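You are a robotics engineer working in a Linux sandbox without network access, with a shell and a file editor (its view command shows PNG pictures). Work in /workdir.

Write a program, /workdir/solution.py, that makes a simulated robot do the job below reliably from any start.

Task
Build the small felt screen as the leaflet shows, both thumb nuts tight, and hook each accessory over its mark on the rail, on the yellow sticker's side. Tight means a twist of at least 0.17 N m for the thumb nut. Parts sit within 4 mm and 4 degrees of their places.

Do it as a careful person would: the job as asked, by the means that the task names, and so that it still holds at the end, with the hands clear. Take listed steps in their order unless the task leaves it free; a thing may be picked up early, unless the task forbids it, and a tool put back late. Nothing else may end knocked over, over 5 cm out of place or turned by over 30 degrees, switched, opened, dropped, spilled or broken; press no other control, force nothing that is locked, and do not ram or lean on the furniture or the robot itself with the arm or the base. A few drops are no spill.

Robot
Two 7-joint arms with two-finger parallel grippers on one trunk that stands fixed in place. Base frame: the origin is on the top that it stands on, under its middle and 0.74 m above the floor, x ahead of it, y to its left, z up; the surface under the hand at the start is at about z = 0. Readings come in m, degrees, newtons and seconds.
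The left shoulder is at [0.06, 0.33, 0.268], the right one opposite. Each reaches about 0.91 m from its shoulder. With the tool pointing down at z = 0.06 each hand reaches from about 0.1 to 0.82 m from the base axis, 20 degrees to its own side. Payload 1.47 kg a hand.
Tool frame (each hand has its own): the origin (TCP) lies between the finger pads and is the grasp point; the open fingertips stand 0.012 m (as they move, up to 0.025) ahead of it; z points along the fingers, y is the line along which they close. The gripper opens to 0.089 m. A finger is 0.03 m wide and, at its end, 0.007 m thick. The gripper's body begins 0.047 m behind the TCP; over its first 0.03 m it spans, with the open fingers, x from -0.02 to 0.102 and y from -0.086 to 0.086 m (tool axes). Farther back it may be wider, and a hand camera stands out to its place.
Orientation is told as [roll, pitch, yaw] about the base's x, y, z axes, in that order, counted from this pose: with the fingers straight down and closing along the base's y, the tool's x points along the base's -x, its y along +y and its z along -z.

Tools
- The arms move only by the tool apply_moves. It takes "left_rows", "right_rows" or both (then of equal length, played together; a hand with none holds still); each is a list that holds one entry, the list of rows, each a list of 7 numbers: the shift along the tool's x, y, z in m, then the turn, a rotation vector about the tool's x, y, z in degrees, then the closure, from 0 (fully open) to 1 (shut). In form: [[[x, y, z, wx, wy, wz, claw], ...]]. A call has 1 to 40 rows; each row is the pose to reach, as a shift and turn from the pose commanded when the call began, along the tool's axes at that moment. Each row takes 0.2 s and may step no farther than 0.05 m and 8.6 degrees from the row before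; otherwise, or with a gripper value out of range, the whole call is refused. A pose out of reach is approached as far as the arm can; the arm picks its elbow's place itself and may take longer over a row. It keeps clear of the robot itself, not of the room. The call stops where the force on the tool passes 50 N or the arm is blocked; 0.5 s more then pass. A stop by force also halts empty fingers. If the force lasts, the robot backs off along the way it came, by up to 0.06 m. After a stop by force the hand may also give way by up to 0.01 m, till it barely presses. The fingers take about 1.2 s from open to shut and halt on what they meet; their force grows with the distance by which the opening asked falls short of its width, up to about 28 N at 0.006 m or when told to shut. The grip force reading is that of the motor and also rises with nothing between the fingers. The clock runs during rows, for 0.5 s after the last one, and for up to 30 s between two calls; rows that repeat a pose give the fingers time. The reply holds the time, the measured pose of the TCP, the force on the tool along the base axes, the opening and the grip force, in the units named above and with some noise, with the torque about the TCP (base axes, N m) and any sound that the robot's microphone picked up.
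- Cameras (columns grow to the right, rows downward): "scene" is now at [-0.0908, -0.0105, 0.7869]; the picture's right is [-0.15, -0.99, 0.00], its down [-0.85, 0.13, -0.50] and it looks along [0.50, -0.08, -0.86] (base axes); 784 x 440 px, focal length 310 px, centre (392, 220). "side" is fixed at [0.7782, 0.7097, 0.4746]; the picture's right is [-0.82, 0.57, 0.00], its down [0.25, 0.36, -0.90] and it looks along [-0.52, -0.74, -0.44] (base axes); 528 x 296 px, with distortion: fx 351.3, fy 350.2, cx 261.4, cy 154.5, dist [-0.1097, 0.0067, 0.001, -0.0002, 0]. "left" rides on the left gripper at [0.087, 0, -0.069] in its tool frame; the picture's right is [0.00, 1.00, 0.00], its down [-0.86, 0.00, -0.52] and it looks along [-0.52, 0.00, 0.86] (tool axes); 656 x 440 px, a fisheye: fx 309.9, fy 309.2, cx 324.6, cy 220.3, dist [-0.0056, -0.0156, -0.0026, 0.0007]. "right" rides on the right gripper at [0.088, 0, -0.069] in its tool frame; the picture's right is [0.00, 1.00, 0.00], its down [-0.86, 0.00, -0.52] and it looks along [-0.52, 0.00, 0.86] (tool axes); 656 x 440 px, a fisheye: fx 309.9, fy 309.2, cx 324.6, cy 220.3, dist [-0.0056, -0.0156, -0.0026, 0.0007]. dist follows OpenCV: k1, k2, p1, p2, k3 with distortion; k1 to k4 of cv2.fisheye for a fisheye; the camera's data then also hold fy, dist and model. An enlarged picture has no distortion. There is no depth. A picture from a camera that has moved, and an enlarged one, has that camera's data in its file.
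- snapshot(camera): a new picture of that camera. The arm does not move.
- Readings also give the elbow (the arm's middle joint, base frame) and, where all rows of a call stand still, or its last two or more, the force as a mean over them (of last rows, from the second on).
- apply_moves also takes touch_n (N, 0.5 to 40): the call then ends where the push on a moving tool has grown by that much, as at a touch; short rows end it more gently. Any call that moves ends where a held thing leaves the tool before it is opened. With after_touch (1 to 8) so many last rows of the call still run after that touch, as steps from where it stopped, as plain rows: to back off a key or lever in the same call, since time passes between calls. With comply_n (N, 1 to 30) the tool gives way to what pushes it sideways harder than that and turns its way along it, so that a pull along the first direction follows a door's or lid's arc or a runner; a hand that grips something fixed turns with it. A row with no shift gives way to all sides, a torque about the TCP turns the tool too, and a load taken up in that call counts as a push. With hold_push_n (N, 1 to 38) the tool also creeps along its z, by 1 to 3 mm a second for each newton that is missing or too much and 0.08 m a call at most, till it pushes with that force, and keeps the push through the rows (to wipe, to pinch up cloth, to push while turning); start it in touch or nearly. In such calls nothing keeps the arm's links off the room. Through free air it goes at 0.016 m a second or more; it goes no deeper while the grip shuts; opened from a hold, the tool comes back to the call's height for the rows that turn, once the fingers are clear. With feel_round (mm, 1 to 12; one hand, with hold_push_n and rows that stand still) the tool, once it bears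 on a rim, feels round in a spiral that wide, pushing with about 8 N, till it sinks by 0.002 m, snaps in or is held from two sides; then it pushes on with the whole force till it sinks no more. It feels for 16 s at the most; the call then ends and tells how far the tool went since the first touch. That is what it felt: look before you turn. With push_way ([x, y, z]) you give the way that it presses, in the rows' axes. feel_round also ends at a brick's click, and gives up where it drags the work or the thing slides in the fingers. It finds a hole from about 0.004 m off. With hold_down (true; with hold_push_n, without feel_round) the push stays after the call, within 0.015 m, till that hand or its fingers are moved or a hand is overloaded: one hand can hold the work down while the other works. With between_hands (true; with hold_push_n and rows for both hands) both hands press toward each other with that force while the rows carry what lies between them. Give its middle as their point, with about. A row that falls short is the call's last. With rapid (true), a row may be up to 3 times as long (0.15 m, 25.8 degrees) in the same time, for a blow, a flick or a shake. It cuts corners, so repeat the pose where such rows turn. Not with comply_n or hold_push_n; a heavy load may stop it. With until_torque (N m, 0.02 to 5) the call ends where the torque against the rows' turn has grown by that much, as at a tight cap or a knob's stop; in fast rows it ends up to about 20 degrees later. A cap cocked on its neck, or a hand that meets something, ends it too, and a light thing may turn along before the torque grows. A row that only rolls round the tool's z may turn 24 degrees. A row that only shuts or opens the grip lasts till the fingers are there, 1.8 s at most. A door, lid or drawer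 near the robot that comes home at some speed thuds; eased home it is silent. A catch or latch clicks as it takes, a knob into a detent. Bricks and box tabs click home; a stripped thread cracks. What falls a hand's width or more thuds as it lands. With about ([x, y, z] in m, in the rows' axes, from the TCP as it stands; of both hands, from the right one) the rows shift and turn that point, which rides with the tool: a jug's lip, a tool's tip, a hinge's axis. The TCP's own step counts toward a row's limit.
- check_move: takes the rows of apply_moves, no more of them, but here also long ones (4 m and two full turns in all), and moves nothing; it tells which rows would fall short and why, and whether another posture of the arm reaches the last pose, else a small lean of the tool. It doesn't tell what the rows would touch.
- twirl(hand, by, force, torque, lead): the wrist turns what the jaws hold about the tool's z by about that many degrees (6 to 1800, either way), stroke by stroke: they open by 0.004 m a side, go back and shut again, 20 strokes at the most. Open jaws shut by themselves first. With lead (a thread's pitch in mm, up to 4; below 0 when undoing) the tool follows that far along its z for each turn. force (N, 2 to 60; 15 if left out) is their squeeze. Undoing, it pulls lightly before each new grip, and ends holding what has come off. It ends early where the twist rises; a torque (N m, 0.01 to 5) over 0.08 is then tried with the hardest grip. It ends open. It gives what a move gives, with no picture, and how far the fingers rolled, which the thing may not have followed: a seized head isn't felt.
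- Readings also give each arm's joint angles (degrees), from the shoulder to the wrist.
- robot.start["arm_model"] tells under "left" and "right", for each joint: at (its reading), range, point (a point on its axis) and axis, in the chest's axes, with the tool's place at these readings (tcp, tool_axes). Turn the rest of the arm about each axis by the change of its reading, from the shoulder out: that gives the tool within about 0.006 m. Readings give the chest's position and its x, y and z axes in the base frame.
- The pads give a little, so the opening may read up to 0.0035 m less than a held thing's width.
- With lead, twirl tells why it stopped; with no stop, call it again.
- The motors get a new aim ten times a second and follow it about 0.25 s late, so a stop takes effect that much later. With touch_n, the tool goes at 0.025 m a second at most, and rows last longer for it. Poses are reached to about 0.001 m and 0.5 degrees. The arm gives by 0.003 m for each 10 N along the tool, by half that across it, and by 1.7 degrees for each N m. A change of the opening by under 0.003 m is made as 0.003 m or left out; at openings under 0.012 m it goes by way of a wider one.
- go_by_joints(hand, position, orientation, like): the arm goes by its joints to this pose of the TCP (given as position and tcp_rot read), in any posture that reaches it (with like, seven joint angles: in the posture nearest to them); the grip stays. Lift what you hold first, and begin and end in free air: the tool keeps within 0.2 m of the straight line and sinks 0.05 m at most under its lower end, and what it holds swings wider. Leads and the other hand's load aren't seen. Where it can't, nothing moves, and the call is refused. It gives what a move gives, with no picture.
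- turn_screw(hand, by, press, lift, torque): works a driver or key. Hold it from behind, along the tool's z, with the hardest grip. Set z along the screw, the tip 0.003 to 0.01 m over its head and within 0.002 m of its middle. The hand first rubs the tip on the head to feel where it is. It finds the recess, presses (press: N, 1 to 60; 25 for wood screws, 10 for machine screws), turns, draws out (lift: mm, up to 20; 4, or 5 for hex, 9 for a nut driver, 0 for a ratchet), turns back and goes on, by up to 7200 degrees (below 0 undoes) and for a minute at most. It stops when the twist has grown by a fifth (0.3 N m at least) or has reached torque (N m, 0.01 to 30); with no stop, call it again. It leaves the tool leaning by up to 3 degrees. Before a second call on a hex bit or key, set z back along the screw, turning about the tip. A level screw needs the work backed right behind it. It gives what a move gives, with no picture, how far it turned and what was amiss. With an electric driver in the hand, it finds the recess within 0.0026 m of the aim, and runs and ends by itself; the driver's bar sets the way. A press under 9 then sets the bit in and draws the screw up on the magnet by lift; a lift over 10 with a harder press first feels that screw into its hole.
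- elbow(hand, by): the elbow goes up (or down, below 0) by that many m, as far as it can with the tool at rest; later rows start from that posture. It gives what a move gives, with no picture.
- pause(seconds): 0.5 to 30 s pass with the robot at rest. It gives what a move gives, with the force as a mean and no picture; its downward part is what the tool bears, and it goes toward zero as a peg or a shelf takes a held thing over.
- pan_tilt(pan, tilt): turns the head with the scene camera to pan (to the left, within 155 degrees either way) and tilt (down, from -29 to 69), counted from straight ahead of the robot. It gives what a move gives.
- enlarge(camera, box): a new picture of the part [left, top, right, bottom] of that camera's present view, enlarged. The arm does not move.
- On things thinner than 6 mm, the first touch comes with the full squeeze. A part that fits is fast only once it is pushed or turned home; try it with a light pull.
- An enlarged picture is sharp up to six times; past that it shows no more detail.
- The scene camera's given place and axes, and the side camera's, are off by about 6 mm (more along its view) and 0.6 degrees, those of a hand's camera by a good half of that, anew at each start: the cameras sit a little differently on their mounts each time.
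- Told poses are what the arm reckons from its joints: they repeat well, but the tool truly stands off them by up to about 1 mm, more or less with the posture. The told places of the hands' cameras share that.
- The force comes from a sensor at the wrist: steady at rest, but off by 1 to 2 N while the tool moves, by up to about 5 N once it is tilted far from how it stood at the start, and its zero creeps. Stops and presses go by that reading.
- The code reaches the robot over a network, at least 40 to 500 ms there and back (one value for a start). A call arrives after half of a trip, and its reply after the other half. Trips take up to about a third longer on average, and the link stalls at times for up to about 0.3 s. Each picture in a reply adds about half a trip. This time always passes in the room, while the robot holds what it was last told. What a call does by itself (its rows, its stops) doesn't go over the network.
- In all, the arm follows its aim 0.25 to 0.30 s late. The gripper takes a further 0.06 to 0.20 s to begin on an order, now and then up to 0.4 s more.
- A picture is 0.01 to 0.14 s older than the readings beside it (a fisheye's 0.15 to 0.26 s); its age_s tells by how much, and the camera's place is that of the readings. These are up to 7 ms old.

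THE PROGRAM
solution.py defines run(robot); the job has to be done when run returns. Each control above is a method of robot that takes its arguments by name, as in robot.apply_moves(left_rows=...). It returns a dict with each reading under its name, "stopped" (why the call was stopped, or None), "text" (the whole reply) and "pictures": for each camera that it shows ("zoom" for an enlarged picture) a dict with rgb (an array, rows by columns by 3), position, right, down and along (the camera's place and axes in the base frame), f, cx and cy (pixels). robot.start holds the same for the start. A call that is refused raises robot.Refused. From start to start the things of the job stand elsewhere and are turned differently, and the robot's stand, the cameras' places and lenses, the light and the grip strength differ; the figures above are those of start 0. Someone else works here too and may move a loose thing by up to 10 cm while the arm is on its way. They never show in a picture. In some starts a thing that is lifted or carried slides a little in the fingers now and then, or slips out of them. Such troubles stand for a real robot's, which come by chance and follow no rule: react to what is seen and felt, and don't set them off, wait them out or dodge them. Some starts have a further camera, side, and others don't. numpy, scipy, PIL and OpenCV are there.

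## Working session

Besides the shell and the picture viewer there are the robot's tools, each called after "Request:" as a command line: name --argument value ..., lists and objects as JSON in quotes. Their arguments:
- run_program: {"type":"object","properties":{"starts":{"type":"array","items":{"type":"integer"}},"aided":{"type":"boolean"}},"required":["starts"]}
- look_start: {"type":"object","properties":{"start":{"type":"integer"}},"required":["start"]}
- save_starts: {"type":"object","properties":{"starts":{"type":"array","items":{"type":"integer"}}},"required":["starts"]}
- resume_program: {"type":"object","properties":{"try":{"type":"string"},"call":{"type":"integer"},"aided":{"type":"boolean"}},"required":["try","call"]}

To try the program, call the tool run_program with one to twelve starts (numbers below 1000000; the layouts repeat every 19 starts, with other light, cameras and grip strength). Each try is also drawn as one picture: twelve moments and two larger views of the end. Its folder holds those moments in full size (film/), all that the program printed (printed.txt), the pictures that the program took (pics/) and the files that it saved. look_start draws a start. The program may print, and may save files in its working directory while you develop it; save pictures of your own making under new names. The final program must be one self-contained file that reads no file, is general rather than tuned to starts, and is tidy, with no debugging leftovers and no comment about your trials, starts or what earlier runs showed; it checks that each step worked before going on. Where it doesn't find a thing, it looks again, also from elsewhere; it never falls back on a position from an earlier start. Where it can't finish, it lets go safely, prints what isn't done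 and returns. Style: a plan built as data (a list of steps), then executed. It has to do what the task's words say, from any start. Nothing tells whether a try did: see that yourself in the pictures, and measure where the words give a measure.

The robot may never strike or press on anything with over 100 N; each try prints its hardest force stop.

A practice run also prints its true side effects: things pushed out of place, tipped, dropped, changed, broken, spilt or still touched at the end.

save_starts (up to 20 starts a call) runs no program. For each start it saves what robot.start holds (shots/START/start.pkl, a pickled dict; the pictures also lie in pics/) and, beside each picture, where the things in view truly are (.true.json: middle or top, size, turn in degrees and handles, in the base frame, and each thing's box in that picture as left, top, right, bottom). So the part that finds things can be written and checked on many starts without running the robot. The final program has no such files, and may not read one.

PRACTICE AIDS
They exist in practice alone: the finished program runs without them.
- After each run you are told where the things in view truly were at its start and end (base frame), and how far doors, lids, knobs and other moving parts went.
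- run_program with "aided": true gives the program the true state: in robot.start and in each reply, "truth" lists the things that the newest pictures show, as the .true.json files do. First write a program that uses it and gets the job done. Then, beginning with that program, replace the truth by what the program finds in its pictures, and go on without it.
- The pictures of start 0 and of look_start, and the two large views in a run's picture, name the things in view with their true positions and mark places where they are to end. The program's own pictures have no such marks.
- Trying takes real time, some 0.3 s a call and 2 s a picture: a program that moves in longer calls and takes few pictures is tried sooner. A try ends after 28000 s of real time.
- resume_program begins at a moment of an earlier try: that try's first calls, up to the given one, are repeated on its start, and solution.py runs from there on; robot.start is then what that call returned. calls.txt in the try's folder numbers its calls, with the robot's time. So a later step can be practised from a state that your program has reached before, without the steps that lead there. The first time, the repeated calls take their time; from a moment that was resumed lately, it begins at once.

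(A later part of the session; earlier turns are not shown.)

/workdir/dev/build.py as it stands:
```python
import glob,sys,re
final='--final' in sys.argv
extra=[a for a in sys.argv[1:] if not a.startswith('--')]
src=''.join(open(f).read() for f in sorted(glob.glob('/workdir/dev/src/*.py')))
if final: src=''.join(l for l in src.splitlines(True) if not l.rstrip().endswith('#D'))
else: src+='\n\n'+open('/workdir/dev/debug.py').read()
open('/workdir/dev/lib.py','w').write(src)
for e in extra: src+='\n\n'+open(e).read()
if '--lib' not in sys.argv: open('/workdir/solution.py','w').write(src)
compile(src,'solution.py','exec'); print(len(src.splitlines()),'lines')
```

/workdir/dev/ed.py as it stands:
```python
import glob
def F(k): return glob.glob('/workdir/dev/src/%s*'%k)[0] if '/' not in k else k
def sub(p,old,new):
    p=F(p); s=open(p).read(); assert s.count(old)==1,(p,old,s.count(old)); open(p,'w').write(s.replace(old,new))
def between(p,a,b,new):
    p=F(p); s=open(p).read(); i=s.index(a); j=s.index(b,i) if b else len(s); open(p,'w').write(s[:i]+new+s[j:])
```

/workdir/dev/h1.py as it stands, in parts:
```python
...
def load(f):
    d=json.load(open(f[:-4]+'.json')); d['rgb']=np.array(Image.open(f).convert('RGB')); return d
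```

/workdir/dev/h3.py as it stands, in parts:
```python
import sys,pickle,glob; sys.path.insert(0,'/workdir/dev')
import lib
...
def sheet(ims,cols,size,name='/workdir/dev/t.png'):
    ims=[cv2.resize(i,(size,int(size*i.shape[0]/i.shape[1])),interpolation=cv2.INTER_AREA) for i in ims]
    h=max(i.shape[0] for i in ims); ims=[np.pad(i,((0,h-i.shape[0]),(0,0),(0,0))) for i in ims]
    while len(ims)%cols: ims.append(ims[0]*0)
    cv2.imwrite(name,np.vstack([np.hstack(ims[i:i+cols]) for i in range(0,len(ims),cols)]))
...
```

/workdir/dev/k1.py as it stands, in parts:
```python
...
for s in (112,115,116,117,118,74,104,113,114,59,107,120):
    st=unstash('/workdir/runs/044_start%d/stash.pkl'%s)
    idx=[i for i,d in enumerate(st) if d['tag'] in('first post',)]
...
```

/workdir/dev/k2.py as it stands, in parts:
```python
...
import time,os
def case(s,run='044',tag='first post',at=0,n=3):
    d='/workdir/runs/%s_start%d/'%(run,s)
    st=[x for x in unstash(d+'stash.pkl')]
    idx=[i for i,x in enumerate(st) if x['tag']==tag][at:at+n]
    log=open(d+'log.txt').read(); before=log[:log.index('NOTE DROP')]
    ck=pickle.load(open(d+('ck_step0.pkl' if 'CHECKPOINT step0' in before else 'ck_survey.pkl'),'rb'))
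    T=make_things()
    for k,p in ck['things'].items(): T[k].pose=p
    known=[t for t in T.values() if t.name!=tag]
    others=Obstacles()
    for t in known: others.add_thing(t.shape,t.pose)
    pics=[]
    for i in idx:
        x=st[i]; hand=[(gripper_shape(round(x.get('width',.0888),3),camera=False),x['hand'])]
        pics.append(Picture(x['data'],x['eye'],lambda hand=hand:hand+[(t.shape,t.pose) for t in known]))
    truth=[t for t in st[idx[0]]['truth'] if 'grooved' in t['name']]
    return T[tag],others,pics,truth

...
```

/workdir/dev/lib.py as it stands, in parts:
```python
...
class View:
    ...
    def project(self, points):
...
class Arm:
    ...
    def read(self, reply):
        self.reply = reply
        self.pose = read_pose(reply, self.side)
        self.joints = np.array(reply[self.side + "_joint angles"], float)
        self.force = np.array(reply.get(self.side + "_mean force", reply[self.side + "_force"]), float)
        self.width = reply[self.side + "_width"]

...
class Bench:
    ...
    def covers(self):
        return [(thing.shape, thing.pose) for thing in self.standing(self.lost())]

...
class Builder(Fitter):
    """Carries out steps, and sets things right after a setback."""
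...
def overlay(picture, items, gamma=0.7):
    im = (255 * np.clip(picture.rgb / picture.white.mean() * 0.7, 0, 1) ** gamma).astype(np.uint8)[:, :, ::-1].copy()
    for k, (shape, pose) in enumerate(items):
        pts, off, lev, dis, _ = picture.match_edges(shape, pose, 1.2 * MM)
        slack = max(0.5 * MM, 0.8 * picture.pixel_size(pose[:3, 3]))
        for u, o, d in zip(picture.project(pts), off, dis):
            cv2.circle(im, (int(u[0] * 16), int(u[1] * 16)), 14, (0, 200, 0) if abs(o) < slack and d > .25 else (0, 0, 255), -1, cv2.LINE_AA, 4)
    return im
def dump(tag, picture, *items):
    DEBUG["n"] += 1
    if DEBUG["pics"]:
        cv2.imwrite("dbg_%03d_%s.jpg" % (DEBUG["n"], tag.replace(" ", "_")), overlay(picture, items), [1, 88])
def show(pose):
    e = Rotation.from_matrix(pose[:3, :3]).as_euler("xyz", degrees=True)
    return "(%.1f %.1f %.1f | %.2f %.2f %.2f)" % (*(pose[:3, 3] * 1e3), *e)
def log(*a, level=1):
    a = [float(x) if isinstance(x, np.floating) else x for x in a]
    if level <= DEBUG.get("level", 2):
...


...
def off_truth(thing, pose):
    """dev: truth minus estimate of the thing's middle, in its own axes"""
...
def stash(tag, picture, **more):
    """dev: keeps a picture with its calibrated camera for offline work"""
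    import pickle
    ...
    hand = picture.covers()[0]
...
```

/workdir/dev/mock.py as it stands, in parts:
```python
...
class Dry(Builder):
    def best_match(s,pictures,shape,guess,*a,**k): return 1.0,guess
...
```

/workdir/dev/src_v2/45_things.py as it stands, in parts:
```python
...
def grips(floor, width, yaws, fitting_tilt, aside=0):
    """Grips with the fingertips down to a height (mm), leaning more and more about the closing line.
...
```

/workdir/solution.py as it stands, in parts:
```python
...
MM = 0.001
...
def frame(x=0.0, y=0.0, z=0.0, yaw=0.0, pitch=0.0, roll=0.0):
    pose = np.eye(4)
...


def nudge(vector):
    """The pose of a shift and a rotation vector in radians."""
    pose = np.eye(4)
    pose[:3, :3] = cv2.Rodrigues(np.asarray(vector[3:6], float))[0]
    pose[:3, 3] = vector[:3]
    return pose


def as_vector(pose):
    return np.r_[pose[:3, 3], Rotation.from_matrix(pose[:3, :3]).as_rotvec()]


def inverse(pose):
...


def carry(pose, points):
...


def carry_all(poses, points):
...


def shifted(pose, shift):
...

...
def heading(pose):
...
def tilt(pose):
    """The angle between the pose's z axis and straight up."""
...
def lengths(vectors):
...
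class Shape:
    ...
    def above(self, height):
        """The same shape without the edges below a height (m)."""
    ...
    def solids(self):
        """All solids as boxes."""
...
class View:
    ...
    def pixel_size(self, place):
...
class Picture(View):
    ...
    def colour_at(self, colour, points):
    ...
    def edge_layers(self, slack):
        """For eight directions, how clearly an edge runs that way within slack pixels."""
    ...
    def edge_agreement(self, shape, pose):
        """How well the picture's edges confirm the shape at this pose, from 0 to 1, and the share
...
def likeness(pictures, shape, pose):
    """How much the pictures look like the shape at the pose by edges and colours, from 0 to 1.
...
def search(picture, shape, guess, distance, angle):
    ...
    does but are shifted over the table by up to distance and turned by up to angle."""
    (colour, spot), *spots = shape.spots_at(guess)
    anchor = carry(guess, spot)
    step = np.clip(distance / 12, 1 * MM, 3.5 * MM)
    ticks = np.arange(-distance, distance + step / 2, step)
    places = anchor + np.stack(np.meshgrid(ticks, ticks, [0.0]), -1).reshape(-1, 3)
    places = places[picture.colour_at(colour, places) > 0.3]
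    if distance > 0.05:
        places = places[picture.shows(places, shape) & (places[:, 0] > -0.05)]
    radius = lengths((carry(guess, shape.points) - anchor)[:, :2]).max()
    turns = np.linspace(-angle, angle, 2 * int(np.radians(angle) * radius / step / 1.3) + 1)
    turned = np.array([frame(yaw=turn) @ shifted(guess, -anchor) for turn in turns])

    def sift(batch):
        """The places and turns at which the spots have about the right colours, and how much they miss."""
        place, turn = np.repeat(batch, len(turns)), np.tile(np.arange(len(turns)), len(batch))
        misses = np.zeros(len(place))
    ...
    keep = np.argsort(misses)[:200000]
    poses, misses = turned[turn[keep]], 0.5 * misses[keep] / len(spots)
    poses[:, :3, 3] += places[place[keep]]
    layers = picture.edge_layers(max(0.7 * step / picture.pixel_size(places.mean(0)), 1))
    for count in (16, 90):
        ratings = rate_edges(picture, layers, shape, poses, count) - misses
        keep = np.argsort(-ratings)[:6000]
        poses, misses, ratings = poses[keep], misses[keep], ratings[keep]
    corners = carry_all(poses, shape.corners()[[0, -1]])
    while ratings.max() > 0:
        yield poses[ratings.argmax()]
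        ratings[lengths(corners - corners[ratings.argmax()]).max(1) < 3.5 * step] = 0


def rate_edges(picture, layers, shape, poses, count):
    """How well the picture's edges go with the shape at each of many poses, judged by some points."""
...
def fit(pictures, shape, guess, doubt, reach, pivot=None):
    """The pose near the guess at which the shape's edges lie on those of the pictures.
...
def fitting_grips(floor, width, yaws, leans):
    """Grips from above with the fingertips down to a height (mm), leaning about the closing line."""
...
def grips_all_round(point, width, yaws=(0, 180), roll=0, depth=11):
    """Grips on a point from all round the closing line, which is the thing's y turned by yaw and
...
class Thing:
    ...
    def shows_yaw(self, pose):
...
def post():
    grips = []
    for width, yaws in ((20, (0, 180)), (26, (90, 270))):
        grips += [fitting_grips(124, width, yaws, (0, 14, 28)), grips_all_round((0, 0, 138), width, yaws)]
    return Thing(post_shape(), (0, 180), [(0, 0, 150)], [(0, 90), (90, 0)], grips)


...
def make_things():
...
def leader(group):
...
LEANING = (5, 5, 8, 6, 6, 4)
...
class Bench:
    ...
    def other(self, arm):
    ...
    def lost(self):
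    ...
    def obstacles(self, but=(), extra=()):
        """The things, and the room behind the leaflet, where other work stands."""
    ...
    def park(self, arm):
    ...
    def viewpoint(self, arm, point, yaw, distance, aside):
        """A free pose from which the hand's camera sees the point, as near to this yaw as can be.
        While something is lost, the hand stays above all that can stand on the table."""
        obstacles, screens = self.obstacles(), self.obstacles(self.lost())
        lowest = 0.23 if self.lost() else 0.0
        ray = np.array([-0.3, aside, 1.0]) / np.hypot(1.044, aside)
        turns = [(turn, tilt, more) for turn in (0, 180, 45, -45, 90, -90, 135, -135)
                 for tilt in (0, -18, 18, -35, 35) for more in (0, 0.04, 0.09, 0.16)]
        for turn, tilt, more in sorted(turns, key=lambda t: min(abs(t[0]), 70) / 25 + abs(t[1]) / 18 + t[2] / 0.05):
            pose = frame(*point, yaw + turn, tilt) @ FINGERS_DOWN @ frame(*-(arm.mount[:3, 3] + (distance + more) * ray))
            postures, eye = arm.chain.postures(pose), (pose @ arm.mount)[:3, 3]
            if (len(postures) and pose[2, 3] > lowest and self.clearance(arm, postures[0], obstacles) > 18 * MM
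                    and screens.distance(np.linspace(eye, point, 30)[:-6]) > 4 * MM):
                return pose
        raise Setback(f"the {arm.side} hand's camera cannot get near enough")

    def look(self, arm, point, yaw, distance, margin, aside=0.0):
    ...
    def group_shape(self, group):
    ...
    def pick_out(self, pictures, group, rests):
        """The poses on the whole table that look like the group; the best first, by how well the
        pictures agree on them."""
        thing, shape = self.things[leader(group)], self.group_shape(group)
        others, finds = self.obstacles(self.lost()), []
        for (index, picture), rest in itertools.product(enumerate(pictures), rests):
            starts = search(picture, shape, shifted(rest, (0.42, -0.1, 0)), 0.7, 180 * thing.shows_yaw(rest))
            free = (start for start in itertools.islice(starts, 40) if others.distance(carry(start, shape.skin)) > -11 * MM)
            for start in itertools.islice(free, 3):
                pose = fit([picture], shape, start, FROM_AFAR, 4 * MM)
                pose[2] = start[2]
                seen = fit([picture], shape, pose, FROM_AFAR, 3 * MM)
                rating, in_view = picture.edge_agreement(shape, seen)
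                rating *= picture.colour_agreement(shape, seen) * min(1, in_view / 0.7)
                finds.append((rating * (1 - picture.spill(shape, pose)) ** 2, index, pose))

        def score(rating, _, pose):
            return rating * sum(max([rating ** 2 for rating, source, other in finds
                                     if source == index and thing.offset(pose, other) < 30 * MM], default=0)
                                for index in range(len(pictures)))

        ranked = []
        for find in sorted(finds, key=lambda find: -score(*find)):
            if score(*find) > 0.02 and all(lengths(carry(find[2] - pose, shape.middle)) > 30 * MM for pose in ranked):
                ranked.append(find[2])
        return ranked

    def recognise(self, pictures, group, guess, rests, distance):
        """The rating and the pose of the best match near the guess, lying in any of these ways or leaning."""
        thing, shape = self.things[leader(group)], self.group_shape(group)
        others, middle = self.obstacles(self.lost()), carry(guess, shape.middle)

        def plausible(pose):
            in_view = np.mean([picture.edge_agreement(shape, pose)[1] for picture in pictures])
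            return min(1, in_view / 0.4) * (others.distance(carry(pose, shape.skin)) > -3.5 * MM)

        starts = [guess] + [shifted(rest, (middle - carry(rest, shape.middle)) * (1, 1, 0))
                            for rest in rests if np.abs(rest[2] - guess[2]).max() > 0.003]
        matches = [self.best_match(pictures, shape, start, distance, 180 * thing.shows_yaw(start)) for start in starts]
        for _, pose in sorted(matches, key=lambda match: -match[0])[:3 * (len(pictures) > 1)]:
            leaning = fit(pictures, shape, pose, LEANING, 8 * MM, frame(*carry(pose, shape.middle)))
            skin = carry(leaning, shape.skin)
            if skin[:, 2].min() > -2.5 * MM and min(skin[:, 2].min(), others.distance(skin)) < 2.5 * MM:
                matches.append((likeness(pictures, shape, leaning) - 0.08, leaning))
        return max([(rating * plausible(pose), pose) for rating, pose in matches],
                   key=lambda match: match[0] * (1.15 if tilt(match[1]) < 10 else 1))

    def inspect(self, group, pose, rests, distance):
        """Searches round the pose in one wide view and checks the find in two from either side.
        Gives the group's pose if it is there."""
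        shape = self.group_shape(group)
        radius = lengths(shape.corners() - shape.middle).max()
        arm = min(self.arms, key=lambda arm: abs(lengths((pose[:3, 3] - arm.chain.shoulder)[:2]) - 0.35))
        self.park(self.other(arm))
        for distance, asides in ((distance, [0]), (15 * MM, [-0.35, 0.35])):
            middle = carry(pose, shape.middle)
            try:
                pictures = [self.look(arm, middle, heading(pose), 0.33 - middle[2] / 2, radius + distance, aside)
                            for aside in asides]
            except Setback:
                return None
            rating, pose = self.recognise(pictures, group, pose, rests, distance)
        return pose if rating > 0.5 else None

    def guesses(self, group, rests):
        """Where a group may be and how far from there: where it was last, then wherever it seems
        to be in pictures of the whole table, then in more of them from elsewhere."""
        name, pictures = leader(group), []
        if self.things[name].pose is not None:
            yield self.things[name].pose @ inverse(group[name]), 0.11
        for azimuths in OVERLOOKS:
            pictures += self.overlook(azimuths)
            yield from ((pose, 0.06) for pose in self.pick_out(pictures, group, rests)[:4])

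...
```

```bash
cd /workdir && cat > /tmp/e.py <<'E'
import sys; sys.path.insert(0,'/workdir/dev')
from ed import *
between('10','def nudge(vector):','def as_vector','''def nudge(vector):
    """The pose of a shift and a rotation vector in radians, or the poses of a list of them."""
    pose = np.tile(np.eye(4), (*np.shape(vector)[:-1], 1, 1))
    pose[..., :3, :3] = Rotation.from_rotvec(vector[..., 3:]).as_matrix()
    pose[..., :3, 3] = vector[..., :3]
    return pose


''')
sub('30','''    corners = carry_all(poses, shape.corners()[[0, -1]])
    while ratings.max() > 0:
        yield poses[ratings.argmax()]
        ratings[lengths(corners - corners[ratings.argmax()]).max(1) < 3.5 * step] = 0
''','''    yield from best_first(shape, poses, ratings, 3.5 * step)


def search_leaning(pictures, shape, near, distance):
    """As search, but in all the pictures at once and among poses in any attitude, on or just over
    the table. Random ones are sifted by colour, and the best are varied more and more finely."""
    chance, corners = np.random.default_rng(0), shape.corners() - shape.middle
    (colour, anchor), *spots = shape.spots
    places = chance.uniform([*near[:2] - distance, 0], [*near[:2] + distance, 0.2], (300000, 3))
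    for picture in pictures:
        places = places[picture.colour_at(colour, places) > 0.3]
    if not len(places):
        return
    poses = nudge(np.c_[chance.choice(places, 600000), Rotation.random(600000, chance).as_rotvec()])
    poses = poses[np.abs((poses[:, 2] @ np.c_[shape.corners() - anchor, np.ones(len(corners))].T).min(1) - 0.015) < 0.02]
    poses, misses = poses @ frame(*-anchor), np.zeros(len(poses))
    for index, ((colour, spot), picture) in enumerate(itertools.product(spots, pictures)):
        misses += 1 - picture.colour_at(colour, carry_all(poses, spot[None])[:, 0])
        keep = misses < 1 + 0.25 * index
        poses, misses = poses[keep], misses[keep]
    if not len(poses):
        return
    levers = np.r_[1, 1, 1, lengths(corners[:, [(1, 2), (0, 2), (0, 1)]]).max(0)]
    for slack, count, kept in ((5, 16, 3000), (4, 30, 1500), (3, 40, 700), (2, 90, 300), (1.5, 90, 100)):
        layers = [picture.edge_layers(max(slack * MM / picture.pixel_size(near), 1)) for picture in pictures]

        def rated(poses):
            return sum(rate_edges(*seen, shape, poses, count) for seen in zip(pictures, layers))

        ratings = rated(poses)
        keep = np.argsort(-ratings)[:kept]
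        poses, ratings = poses[keep], ratings[keep]
        for _ in range(12):
            steps = nudge(chance.normal(0, 0.6 * slack * MM, (len(poses), 6)) / levers)
            varied = poses @ frame(*shape.middle) @ steps @ frame(*-shape.middle)
            tried = rated(varied)
            poses[tried > ratings], ratings = varied[tried > ratings], np.maximum(ratings, tried)
    yield from best_first(shape, poses, ratings, 10 * MM)


def best_first(shape, poses, ratings, apart):
    """The poses by their ratings, without those that are close to a better one."""
    corners = carry_all(poses, shape.corners()[[0, -1]])
    while ratings.max() > 0:
        yield poses[ratings.argmax()]
        ratings[lengths(corners - corners[ratings.argmax()]).max(1) < apart] = 0
''')
E
python3 /tmp/e.py && grep -n "nudge(" dev/src/*.py | cut -c1-160 && cd dev && python3 build.py --lib && cp final_v5.py ../solution.py && cat > k3.py <<'E'
from k2 import case,time
from h3 import *
for s in (112,115,116,117,118,74,104):
    thing,others,pics,truth=case(s); shape=thing.shape; top=shape.above(.156)
    res=[]; t=time.time(); found=list(itertools.islice(search_leaning(pics,shape,carry(thing.pose,shape.middle),.15),6)); t=time.time()-t
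    for pose in found:
            q=fit(pics,shape,pose,LEANING,4*MM,frame(*carry(pose,shape.middle)))
            m=carry(q,shape.middle); tr=min(truth,key=lambda t:lengths(t['centre']-m))
            res.append((likeness(pics,shape,q),likeness(pics,top,q),lengths(tr['centre']-m)*1e3))
    print(s,'%.0fs'%t,' | '.join('%.2f %.2f d%.0f'%x for x in res))
E
python3 k3.py
```

```text
dev/src/10_geometry.py:43:def nudge(vector):
dev/src/30_vision.py:239:    poses = nudge(np.c_[chance.choice(places, 600000), Rotation.random(600000, chance).as_rotvec()])
dev/src/30_vision.py:259:            steps = nudge(chance.normal(0, 0.6 * slack * MM, (len(poses), 6)) / levers)
dev/src/30_vision.py:324:        moved = moved @ nudge(np.linalg.lstsq(np.vstack(rows), np.concatenate(wanted), rcond=None)[0])
dev/src/30_vision.py:347:        place = upright @ nudge(state[6:12])
dev/src/30_vision.py:352:            picture.eye = shifted(told[index] @ nudge(state[:6]), state[own])
dev/src/30_vision.py:361:    log("mount", show(nudge(state[:6])), "own", state[12:] * 1e3)  #D
dev/src/30_vision.py:362:    return nudge(state[:6]), placed
dev/src/40_motion.py:131:        aim, before = self.aim @ nudge(vectors[-1]), self.force
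2353 lines
112 15s 0.50 0.10 d24 | 0.45 0.12 d21 | 0.50 0.13 d22 | 0.28 0.43 d10 | 0.33 0.28 d9 | 0.54 0.11 d24
115 14s 0.72 0.64 d1 | 0.65 0.67 d2 | 0.58 0.00 d21 | 0.53 0.00 d22 | 0.62 0.00 d22 | 0.45 0.13 d6
116 14s 0.74 0.30 d2 | 0.73 0.15 d23 | 0.74 0.29 d2 | 0.53 0.31 d3 | 0.60 0.09 d23 | 0.31 0.03 d19
117 14s 0.72 0.85 d1 | 0.49 0.15 d22 | 0.43 0.12 d26 | 0.58 0.11 d20 | 0.43 0.00 d10 | 0.58 0.16 d32
118 14s 0.81 0.77 d1 | 0.76 0.00 d22 | 0.82 0.78 d1 | 0.49 0.38 d1 | 0.61 0.72 d2 | 0.53 0.00 d5
74 14s 0.71 0.68 d1 | 0.61 0.54 d3 | 0.54 0.08 d24 | 0.52 0.39 d6 | 0.51 0.51 d6 | 0.53 0.09 d24
104 13s 0.57 0.63 d6 | 0.43 0.31 d6 | 0.50 0.00 d6 | 0.60 0.95 d3 | 0.57 0.54 d6 | 0.62 0.19 d22
```

```bash
cd /workdir && cat > /tmp/e.py <<'E'
import sys; sys.path.insert(0,'/workdir/dev')
from ed import *
between('30','def search_leaning','def best_first','''def search_leaning(pictures, shape, near, distance):
    """As search, but in all the pictures at once, and among poses in any attitude on or just over
    the table. Random ones are sifted by colour, and the best are varied more and more finely."""
    chance, corners, centre = np.random.default_rng(0), shape.corners() - shape.middle, frame(*shape.middle)

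    def sift(count):
        poses = nudge(np.c_[near + chance.uniform(-distance, distance, (count, 3)),
                            Rotation.random(count, chance).as_rotvec()])
        poses[:, 2, 3] = chance.uniform(-0.015, 0.03, count).clip(0) - (poses[:, 2, :3] @ corners.T).min(1)
        poses, misses = poses @ inverse(centre), np.zeros(count)
        for index, ((colour, spot), picture) in enumerate(itertools.product(shape.spots, pictures)):
            misses += 1 - picture.colour_at(colour, carry_all(poses, spot[None])[:, 0])
            keep = misses < 0.8 + 0.2 * index
            poses, misses = poses[keep], misses[keep]
        return poses

    poses = np.vstack([sift(50000) for _ in range(30)])[:200000]
    levers = np.r_[1, 1, 1, lengths(corners[:, [(1, 2), (0, 2), (0, 1)]]).max(0)]
    for slack, count, kept in ((5, 16, 3000), (4, 30, 1500), (3, 40, 700), (2, 90, 300), (1.5, 90, 100)):
        layers = [picture.edge_layers(max(slack * MM / picture.pixel_size(near), 1)) for picture in pictures]
        for variants in (1, 8, 8):
            steps = chance.normal(0, 0.6 * slack * MM, (len(poses), variants, 6)) / levers
            steps[:, 0] = 0
            tries = np.repeat(poses @ centre, variants, 0) @ nudge(steps.reshape(-1, 6)) @ inverse(centre)
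            ratings = sum(rate_edges(*seen, shape, tries, count) for seen in zip(pictures, layers))
            best = ratings.reshape(-1, variants).argmax(1) + np.arange(0, len(tries), variants)
            best = best[np.argsort(-ratings[best])[:kept]]
            poses, ratings = tries[best], ratings[best]
    yield from best_first(shape, poses, ratings, 10 * MM)


''')
sub('30','while ratings.max() > 0:','while ratings.max(initial=0) > 0:')
E
python3 /tmp/e.py && cd dev && python3 build.py --lib && cp final_v5.py ../solution.py && python3 k3.py; python3 - <<'E'
from k2 import *
thing,others,pics,truth=case(112)
print(list(lib.search_leaning(pics,make_things()['pen cup'].shape,np.array([.3,-.35,.05]),.03)))
E
```

```text
2347 lines
112 10s 0.46 0.61 d1 | 0.46 0.67 d1 | 0.52 0.07 d23 | 0.52 0.08 d22 | 0.50 0.60 d3 | 0.32 0.29 d5
115 9s 0.54 0.00 d22 | 0.71 0.00 d21 | 0.64 0.62 d1 | 0.68 0.47 d3 | 0.77 0.74 d1 | 0.74 0.00 d22
116 10s 0.73 0.31 d2 | 0.74 0.31 d2 | 0.73 0.14 d23 | 0.73 0.31 d2 | 0.73 0.14 d23 | 0.50 0.29 d6
117 10s 0.72 0.86 d1 | 0.52 0.55 d5 | 0.47 0.31 d4 | 0.52 0.58 d3 | 0.44 0.24 d9 | 0.51 0.52 d8
118 10s 0.81 0.76 d1 | 0.74 0.00 d22 | 0.82 0.76 d1 | 0.76 0.00 d22 | 0.46 0.00 d2 | 0.38 0.50 d8
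74 10s 0.60 0.52 d3 | 0.63 0.10 d23 | 0.60 0.55 d3 | 0.52 0.71 d2 | 0.52 0.45 d6 | 0.45 0.12 d23
104 10s 0.34 0.84 d1 | 0.66 0.88 d3 | 0.62 0.74 d0 | 0.60 0.24 d1 | 0.58 0.64 d6 | 0.60 0.21 d22
[]
```

```bash
cd /workdir && python3 - <<'E'
import re,glob,collections
c=collections.Counter()
for f in sorted(glob.glob('runs/04[0-24]*/log.txt')):
    L=open(f).read().split('\n'); last={}
    for i,l in enumerate(L):
        m=re.match(r'travel (\w+) \((\S+) (\S+) (\S+) .* gap (\S+)',l)
        if m:
            x,y,z=map(float,m.groups()[1:4])
            if m.group(5)=='-inf':
                key=(f[5:18],m.group(1),last.get(m.group(1)))
                if key not in c: print(key,'->',(x,y,z))
                c[key]+=1
            else:
                last[m.group(1)]=(x,y,z)
                if f[5:8]<'044' and x<80: print('   low x',f[5:18],m.group(1),x,y,z)
E
```

```text
   low x 040_start49/l left 63.2 143.8 134.3
   low x 040_start51/l right 55.5 -151.2 167.0
('044_start112/', 'right', (196.7, -705.9, 400.0)) -> (-84.3, -275.4, 278.8)
('044_start112/', 'right', (-59.7, -457.4, 314.7)) -> (196.7, -705.9, 400.0)
('044_start115/', 'left', (-81.9, 440.7, 231.1)) -> (196.8, 705.8, 400.0)
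('044_start117/', 'right', (488.7, -317.0, 134.4)) -> (495.8, -278.5, 69.5)
('044_start117/', 'left', (95.0, -120.4, 241.3)) -> (-224.1, -94.7, 254.1)
('044_start117/', 'right', (-51.3, -442.9, 274.9)) -> (356.5, -36.3, 254.7)
('044_start118/', 'left', (-122.8, 231.4, 252.5)) -> (-123.2, -0.6, 252.5)
('044_start118/', 'left', (-122.3, 247.7, 252.4)) -> (-123.2, 15.6, 252.4)
('044_start118/', 'left', (-98.0, 91.1, 259.2)) -> (153.9, 11.8, 254.2)
('044_start59/l', 'left', (50.0, 128.7, 75.5)) -> (290.3, 56.3, 111.5)
('044_start74/l', 'right', (-93.0, -404.3, 310.7)) -> (-26.8, -188.0, 234.4)
('044_start74/l', 'right', (-55.4, -457.1, 313.3)) -> (197.0, -706.1, 400.0)
```

```bash
cd /workdir && cat > /tmp/e.py <<'E'
import sys; sys.path.insert(0,'/workdir/dev')
from ed import *
sub('30','(places[:, 0] > -0.05)]','(places[:, 0] > 0.03)]')
sub('50','''        While something is lost, the hand stays above all that can stand on the table."""''','''        The hand stays ahead of the trunk and, while something is lost, above all that can stand on the table."""''')
sub('50','''        lowest = 0.23 if self.lost() else 0.0
''','''        least = 0.04, -np.inf, 0.23 if self.lost() else 0.0
''')
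sub('50','''if (len(postures) and pose[2, 3] > lowest and self.clearance''','''if (len(postures) and all(pose[:3, 3] > least) and self.clearance''')
between('50','    def recognise(','    def guesses(','''    def recognise(self, pictures, group, guess, rests, distance):
        """The rating and the pose of the best match near the guess, lying in any of these ways or leaning.
        The top counts extra, since little else tells a post from one turned end for end."""
        thing, shape = self.things[leader(group)], self.group_shape(group)
        others, middle = self.obstacles(self.lost()), carry(guess, shape.middle)
        top = shape.above(shape.corners()[:, 2].max() - 21 * MM)

        def plausible(pose):
            in_view = np.mean([picture.edge_agreement(shape, pose)[1] for picture in pictures])
            return min(1, in_view / 0.4) * self.has_room(shape, pose, others, 7 * MM)

        def merit(rating, pose):
            return rating * (1.15 if tilt(pose) < 10 else 1) * (1 + 0.6 * likeness(pictures, top, pose))

        starts = [guess] + [shifted(rest, (middle - carry(rest, shape.middle)) * (1, 1, 0))
                            for rest in rests if np.abs(rest[2] - guess[2]).max() > 0.003]
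        matches = [self.best_match(pictures, shape, start, distance, 180 * thing.shows_yaw(start)) for start in starts]
        starts = [pose for _, pose in sorted(matches, key=lambda match: -match[0])[:3 * (len(pictures) > 1)]]
        if len(rests) > 1:
            finds = itertools.islice(search_leaning(pictures, shape, middle, distance), 40)
            starts += itertools.islice(filter(plausible, finds), 6)
        for start in starts:
            pose = fit(pictures, shape, start, LEANING, 6 * MM, frame(*carry(start, shape.middle)))
            skin = carry(pose, shape.skin)
            if skin[:, 2].min() > -2.5 * MM and min(skin[:, 2].min(), others.distance(skin)) < 2.5 * MM:
                matches.append((likeness(pictures, shape, pose) - 0.06, pose))
        log("recognise", thing.name, *["%.2f/%.2f:%.0f" % (r, merit(r, p) * plausible(p), tilt(p)) for r, p in matches])  #D
        return max([(rating * plausible(pose), pose) for rating, pose in matches], key=lambda match: merit(*match))

    @staticmethod
    def has_room(shape, pose, others, overlap):
        """Whether the shape at the pose reaches no deeper than overlap into other things, and isn't one of them."""
        return (others.distance(carry(pose, shape.skin)) > -overlap
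                and others.distance(carry(pose, shape.solids().mean(1))) > -3.5 * MM)

    def inspect(self, group, pose, rests, distance):
        """Searches round the pose in a wide view, or in three if it may have tumbled, and checks
        the find in two from either side. Gives the group's pose if it is there."""
        shape = self.group_shape(group)
        radius = lengths(shape.corners() - shape.middle).max()
        arm = min(self.arms, key=lambda arm: abs(lengths((pose[:3, 3] - arm.chain.shoulder)[:2]) - 0.35))
        self.park(self.other(arm))
        for distance, asides in ((distance, [0, -0.35, 0.35][:3 if len(rests) > 1 else 1]), (15 * MM, [-0.35, 0.35])):
            middle = carry(pose, shape.middle)
            try:
                pictures = [self.look(arm, middle, heading(pose), 0.33 - middle[2] / 2, radius + distance, aside)
                            for aside in asides]
            except Setback:
                return None
            rating, pose = self.recognise(pictures, group, pose, rests, distance)
            log("INSPECT" + str(len(asides)), leader(group), rating, show(pose), off_truth(self.things[leader(group)], pose @ group[leader(group)]))  #D
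            for picture in pictures: dump("inspect", picture, (shape, pose)); stash(leader(group), picture, pose=pose, width=arm.width, things={k: (t.pose, t.lost) for k, t in self.things.items()}, stage=len(asides), distance=distance)  #D
        return pose if rating > 0.5 else None

''')
sub('50','''free = (start for start in itertools.islice(starts, 40) if others.distance(carry(start, shape.skin)) > -11 * MM)''','''free = (start for start in itertools.islice(starts, 40) if self.has_room(shape, start, others, 11 * MM))''')
sub('50','''inverse(group[name]), 0.11''','''inverse(group[name]), 0.14''')
sub('45','''        grips += [fitting_grips(124, width, yaws, (0, 14, 28)), grips_all_round((0, 0, 138), width, yaws)]
''','''        grips.append(fitting_grips(124, width, yaws, (0, 14, 28)))
        grips += [grips_all_round((0, 0, height), width, yaws) for height in (138, 85, 30)]
''')
E
python3 /tmp/e.py && cd dev && python3 build.py --lib && cp final_v5.py ../solution.py && sed -n 1,60p mock.py | cut -c1-170
```

```text
2362 lines
"""kinematic mock: plans the whole job on the true poses, no vision"""
import sys,pickle,json,glob,time,os; sys.path.insert(0,'/workdir/dev')
import lib
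from lib import *
LOG=[]
def mlog(*a,level=1): LOG.append(' '.join(str(np.round(x,3).tolist() if isinstance(x,(np.ndarray,float)) else x) for x in a))
lib.log=mlog; lib.dump=lambda *a:None; lib.print=lambda *a:None
lib.fit=lambda pictures,shape,guess,*a,**k:guess; lib.best_fit=lambda pictures,shape,guesses,*a:guesses[0]
lib.rate=lib.likeness=lambda *a:1.0
class Fake:
    class Refused(Exception): pass
    def __init__(s,start):
        s.start=start; s.ch={k:Chain(start,k) for k in('left','right')}
        s.j={k:np.array(start[k+'_joint angles'],float) for k in s.ch}; s.w={k:.0888 for k in s.ch}; s.n=0; s.b=None; s.path=0
    def reply(s,stopped=None):
        s.n+=1; r={'stopped':stopped,'fingers rolled':2100}
        for k in s.ch:
            p=s.ch[k].tool_poses(s.j[k])[0]
            r.update({k+'_position':p[:3,3],k+'_tcp_rot':Rotation.from_matrix((p@FINGERS_DOWN)[:3,:3]).as_euler('xyz',degrees=True),k+'_joint angles':s.j[k],k+'_force':[0
        return r
    def track(s,k,pose):
        c=s.ch[k]; j=s.j[k].copy()
        for _ in range(4):
            links=c.links(j)[0]; tool=links[6]@c.tool
            ax=np.einsum('jab,jb->ja',links[:,:3,:3],c.axes); pt=np.einsum('jab,jb->ja',links[:,:3,:3],c.points)+links[:,:3,3]
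            e=np.r_[pose[:3,3]-tool[:3,3],.2*Rotation.from_matrix(pose[:3,:3]@tool[:3,:3].T).as_rotvec()]
            J=np.c_[np.cross(ax,tool[:3,3]-pt),.2*ax].T
            j=np.clip(j+np.degrees(J.T@np.linalg.solve(J@J.T+1e-6*np.eye(6),e)),c.limits[:,0],c.limits[:,1])
        s.j[k]=j
    def apply_moves(s,**kw):
        k='left' if 'left_rows' in kw else 'right'; rows=kw[k+'_rows'][0]; p0=s.ch[k].tool_poses(s.j[k])[0]
        caller=sys._getframe(4).f_code.co_name
        touch=caller in('level_on','press_home','set_down') and kw.get('touch_n') and sys._getframe(3).f_locals.get('rest')==0
        arm=next(a for a in s.b.arms if a.side==k)
        for r in rows[::3]+rows[-1:]: s.track(k,arm.aim@nudge(np.r_[r[:3],np.radians(r[3:6])]))
        if touch: s.track(k,raised(s.ch[k].tool_poses(s.j[k])[0],4*MM))
        s.w[k]=(s.w[k] if arm.load else s.b.choice.grip.width) if rows[-1][6]==1 else (1-rows[-1][6])*.0888
        return s.reply('touch' if touch else None)
    def go_by_joints(s,hand,like,**k): s.j[hand]=np.array(like); return s.reply()
    def check_move(s,**kw):
        k='left' if 'left_rows' in kw else 'right'; r=kw[k+'_rows'][0][-1]; arm=next(a for a in s.b.arms if a.side==k)
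        p=arm.aim@nudge(np.r_[r[:3],np.radians(r[3:6])]); s.asked=getattr(s,'asked',0)+1
        return {'text':'every row is in reach' if min(lengths((p[:3,3]-c.shoulder)[:2]) for c in s.ch.values())>.107 else 'no'}
    def twirl(s,hand,**k): s.w[hand]=.036; return s.reply('rose to the torque')
Arm.photograph=lambda *a,**k:None
class Dry(Builder):
    def best_match(s,pictures,shape,guess,*a,**k): return 1.0,guess
    def grasp(s,arm,thing,grip): s.choice=Choice(grip=grip); Builder.grasp(arm,thing,grip)
    def inspect(s,group,guess,rests,distance): return guess
def layout(n):
    start=pickle.load(open('/workdir/shots/%d/start.pkl'%n,'rb')); T=[]
    for f in glob.glob('/workdir/shots/%d/pics/*.true.json'%n):
        for t in json.load(open(f))['things']:
            if not any(t['name']==o['name'] and t['centre']==o['centre'] for o in T): T.append(t)
    r=Fake(start); b=r.b=Dry(r)
    foot=next(t for t in T if t['name']=='screen foot')
    for t in sorted(T,key=lambda t:lengths(np.array(t['centre'][:2])-(.4,0))):
        name={'screen foot':'foot','grooved post':'post','grey felt panel':'grey panel','blue felt panel':'blue panel','top rail':'rail','thumb nut':'nut'}.get(t['name'],
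        th=next((x for x in b.things.values() if x.name.endswith(name) and x.pose is None),None)
        if th is None: continue
```

```bash
cd /workdir/dev && sed -n '60,200p' mock.py | cut -c1-200; cat > k4.py <<'E'
from k2 import *
out={}
for s in (112,115,116,117,118,74,104):
    thing,others,pics,truth=case(s)
    d='/workdir/runs/044_start%d/'%s; log=open(d+'log.txt').read(); before=log[:log.index('NOTE DROP')]
    ck=pickle.load(open(d+('ck_step0.pkl' if 'CHECKPOINT step0' in before else 'ck_survey.pkl'),'rb'))
    b=Builder.__new__(Builder); b.things=make_things(); b.arms=[]
    for k,p in ck['things'].items(): b.things[k].pose=p
    t=b.things['first post']; t.lost=True
    for p in pics:
        cov=p.covers()[:1]; p.covers=lambda cov=cov:cov+b.covers()
    lib.dump=lambda *a:None; lib.log=lambda *a,**k:(print('   ',*a) if a[0]=='recognise' else None)
    t0=time.time(); r,pose=b.recognise(pics,{'first post':frame()},t.pose,t.rests,.14)
    m=carry(pose,t.shape.middle); tr=min(truth,key=lambda t:lengths(t['centre']-m))
    print(s,'%.0fs'%(time.time()-t0),'%.2f d%.1f tilt %.0f/%d'%(r,lengths(tr['centre']-m)*1e3,tilt(pose),tr['tilt']))
    out[s]=ck,pose
pickle.dump(out,open('k4.pkl','wb'))
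E
python3 k4.py 2>&1 | grep -v Warn | grep -v as_euler
```

```text
        if th is None: continue
        c=th.shape.corners(); mid=(c.min(0)+c.max(0))/2*(1,1,0)
        th.pose=frame(*t['centre'][:2],.012 if name in('post','grey panel','blue panel') else 0,t['yaw']+90*(name=='panel holder'))@frame(*-mid)
    for a in b.arms: a.rise(SAFE_HEIGHT-a.pose[2,3],20*MM)
    return b
def one(n,prepare=None):
    LOG.clear(); t=time.process_time(); b=layout(n); done=0
    miss=[k for k,x in b.things.items() if x.pose is None]
    for k,step in enumerate(PLAN):
        if prepare: prepare(b,k,step)
        if not b.perform(step): break
        done+=1
    takes=[l.split() for l in LOG if l.startswith('TAKE')]
    out='%2d %s %3.0fs %s '%(n,'ok' if done==11 else 'FAIL %d'%done,time.process_time()-t,miss or getattr(b.robot,'asked',0))+' '.join('%s%s:%s'%(t[2][:2],t[3][0],t[4][:3]) if t[1]!='rail' else 'ra%s:
    out+=''.join('\n      '+l[:120] for l in [l for l in LOG if l.startswith('SETBACK')][:3])
    open('/tmp/mock_%d.txt'%n,'w').write('\n'.join(LOG))
    return out
if __name__=='__main__':
    from multiprocessing import Pool
    os.chdir('/tmp')
    for o in Pool(2).imap(one,[int(x) for x in sys.argv[1:]] or range(19)): print(o,flush=True)
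    recognise first post 0.20/0.24:0 0.19/0.23:0 0.35/0.37:90 0.40/0.25:90 0.40/0.20:90 0.13/0.16:1 0.43/0.60:107 0.42/0.57:107 0.29/0.35:105 0.44/0.46:73 0.46/0.63:107 0.44/0.48:73
112 25s 0.46 d2.6 tilt 107/107
    recognise first post 0.34/0.48:0 0.32/0.46:0 0.10/0.11:90 0.16/0.18:90 0.31/0.44:2 0.62/0.86:30 0.56/0.77:30 0.50/0.50:150 0.50/0.50:150 0.72/1.19:10 0.56/0.72:30
115 22s 0.72 d1.3 tilt 10/10
    recognise first post 0.13/0.15:0 0.16/0.19:0 0.42/0.46:90 0.24/0.30:90 0.38/0.38:92 0.17/0.20:91 0.09/0.11:1 0.67/0.79:98 0.67/0.79:98 0.67/0.73:82 0.67/0.73:82 0.68/0.80:98 0.67/0.79:98
116 24s 0.68 d2.2 tilt 98/98
    recognise first post 0.36/0.52:0 0.32/0.45:0 0.51/0.55:90 0.35/0.44:90 0.32/0.46:1 0.66/1.14:9 0.59/0.74:97
117 25s 0.66 d1.3 tilt 9/9
    recognise first post 0.37/0.50:0 0.22/0.29:0 0.25/0.26:90 0.19/0.20:90 0.33/0.44:1 0.22/0.31:2 0.76/1.10:19 0.76/1.10:19 0.68/0.68:161 0.67/0.67:161 0.68/0.68:161 0.70/0.70:161
118 23s 0.76 d0.8 tilt 19/19
    recognise first post 0.30/0.40:0 0.19/0.23:0 0.15/0.15:90 0.20/0.22:90 0.26/0.35:1 0.15/0.18:90 0.54/0.71:63 0.49/0.63:64 0.37/0.39:117 0.47/0.50:117 0.42/0.56:67 0.41/0.54:65
74 24s 0.54 d3.3 tilt 63/63
    recognise first post 0.29/0.37:0 0.22/0.27:0 0.31/0.31:90 0.26/0.16:90 0.33/0.34:91 0.25/0.32:0 0.55/0.81:99 0.55/0.80:99 0.54/0.00:0 0.56/0.64:81 0.55/0.80:101 0.47/0.54:86
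104 23s 0.55 d2.5 tilt 99/101
```

```bash
cd /workdir/dev && cat > k5.py <<'E'
from k2 import *
o=pickle.load(open('k4.pkl','rb')); ims=[]
for s in (112,74,104):
    thing,others,pics,truth=case(s); pose=o[s][1]; shape=thing.shape
    best=pose
    for spin in (-12,-6,0,6,12):
        q=fit(pics,shape,pose@frame(yaw=spin),(3,3,3,6,6,6),2*MM,frame(*carry(pose,shape.middle)))
        print(s,spin,'%.2f'%likeness(pics,shape,q),lib.show(inverse(pose)@q),np.round([p.edge_agreement(shape,q)[0] for p in pics],2))
    for p in pics:
        im=lib.overlay(p,[(shape,pose)]); px=p.project(carry(pose,shape.corners())); c=px.mean(0); h=np.ptp(px,axis=0).max()/2+10
        M=np.float32([[300/h,0,300-c[0]*300/h],[0,300/h,300-c[1]*300/h]]); ims.append(cv2.warpAffine(im,M,(600,600)))
sheet(ims,3,520)
E
python3 k5.py 2>&1 | grep -v Warn | grep -v as_euler
```

```text
112 -12 0.35 (0.3 0.2 -0.1 | 0.25 -0.15 -4.80) [0.33 0.25 0.42]
112 -6 0.51 (0.1 0.4 -0.4 | 0.15 -0.06 -1.18) [0.47 0.39 0.64]
112 0 0.52 (0.0 0.1 -0.2 | 0.05 -0.01 -0.30) [0.47 0.39 0.62]
112 6 0.47 (-0.4 1.2 -0.7 | 0.20 0.12 3.34) [0.38 0.28 0.55]
112 12 0.43 (0.1 1.3 -0.9 | 0.19 -0.00 5.79) [0.43 0.38 0.51]
74 -12 0.35 (-0.8 -2.5 -0.1 | -0.86 0.18 -9.31) [0.15 0.46 0.44]
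74 -6 0.59 (0.0 0.1 0.1 | 0.09 -0.03 -0.21) [0.51 0.84 0.47]
74 0 0.59 (0.0 0.1 0.0 | 0.05 -0.01 -0.11) [0.52 0.84 0.48]
74 6 0.60 (-0.0 0.1 0.0 | 0.02 0.01 0.08) [0.52 0.83 0.47]
74 12 0.64 (1.6 1.1 0.3 | 0.01 -0.38 14.51) [0.48 0.44 0.88]
104 -12 0.60 (0.5 -0.6 -0.1 | -0.13 0.08 -4.70) [0.43 0.74 0.77]
104 -6 0.61 (0.6 0.2 0.1 | 0.17 0.09 -4.58) [0.43 0.75 0.8 ]
104 0 0.61 (-0.0 0.3 0.1 | 0.05 0.02 -0.01) [0.39 0.75 0.84]
104 6 0.61 (-0.0 0.2 0.0 | 0.02 0.02 0.00) [0.39 0.75 0.84]
104 12 0.61 (-0.0 0.2 0.0 | -0.02 0.01 0.07) [0.39 0.74 0.84]
```

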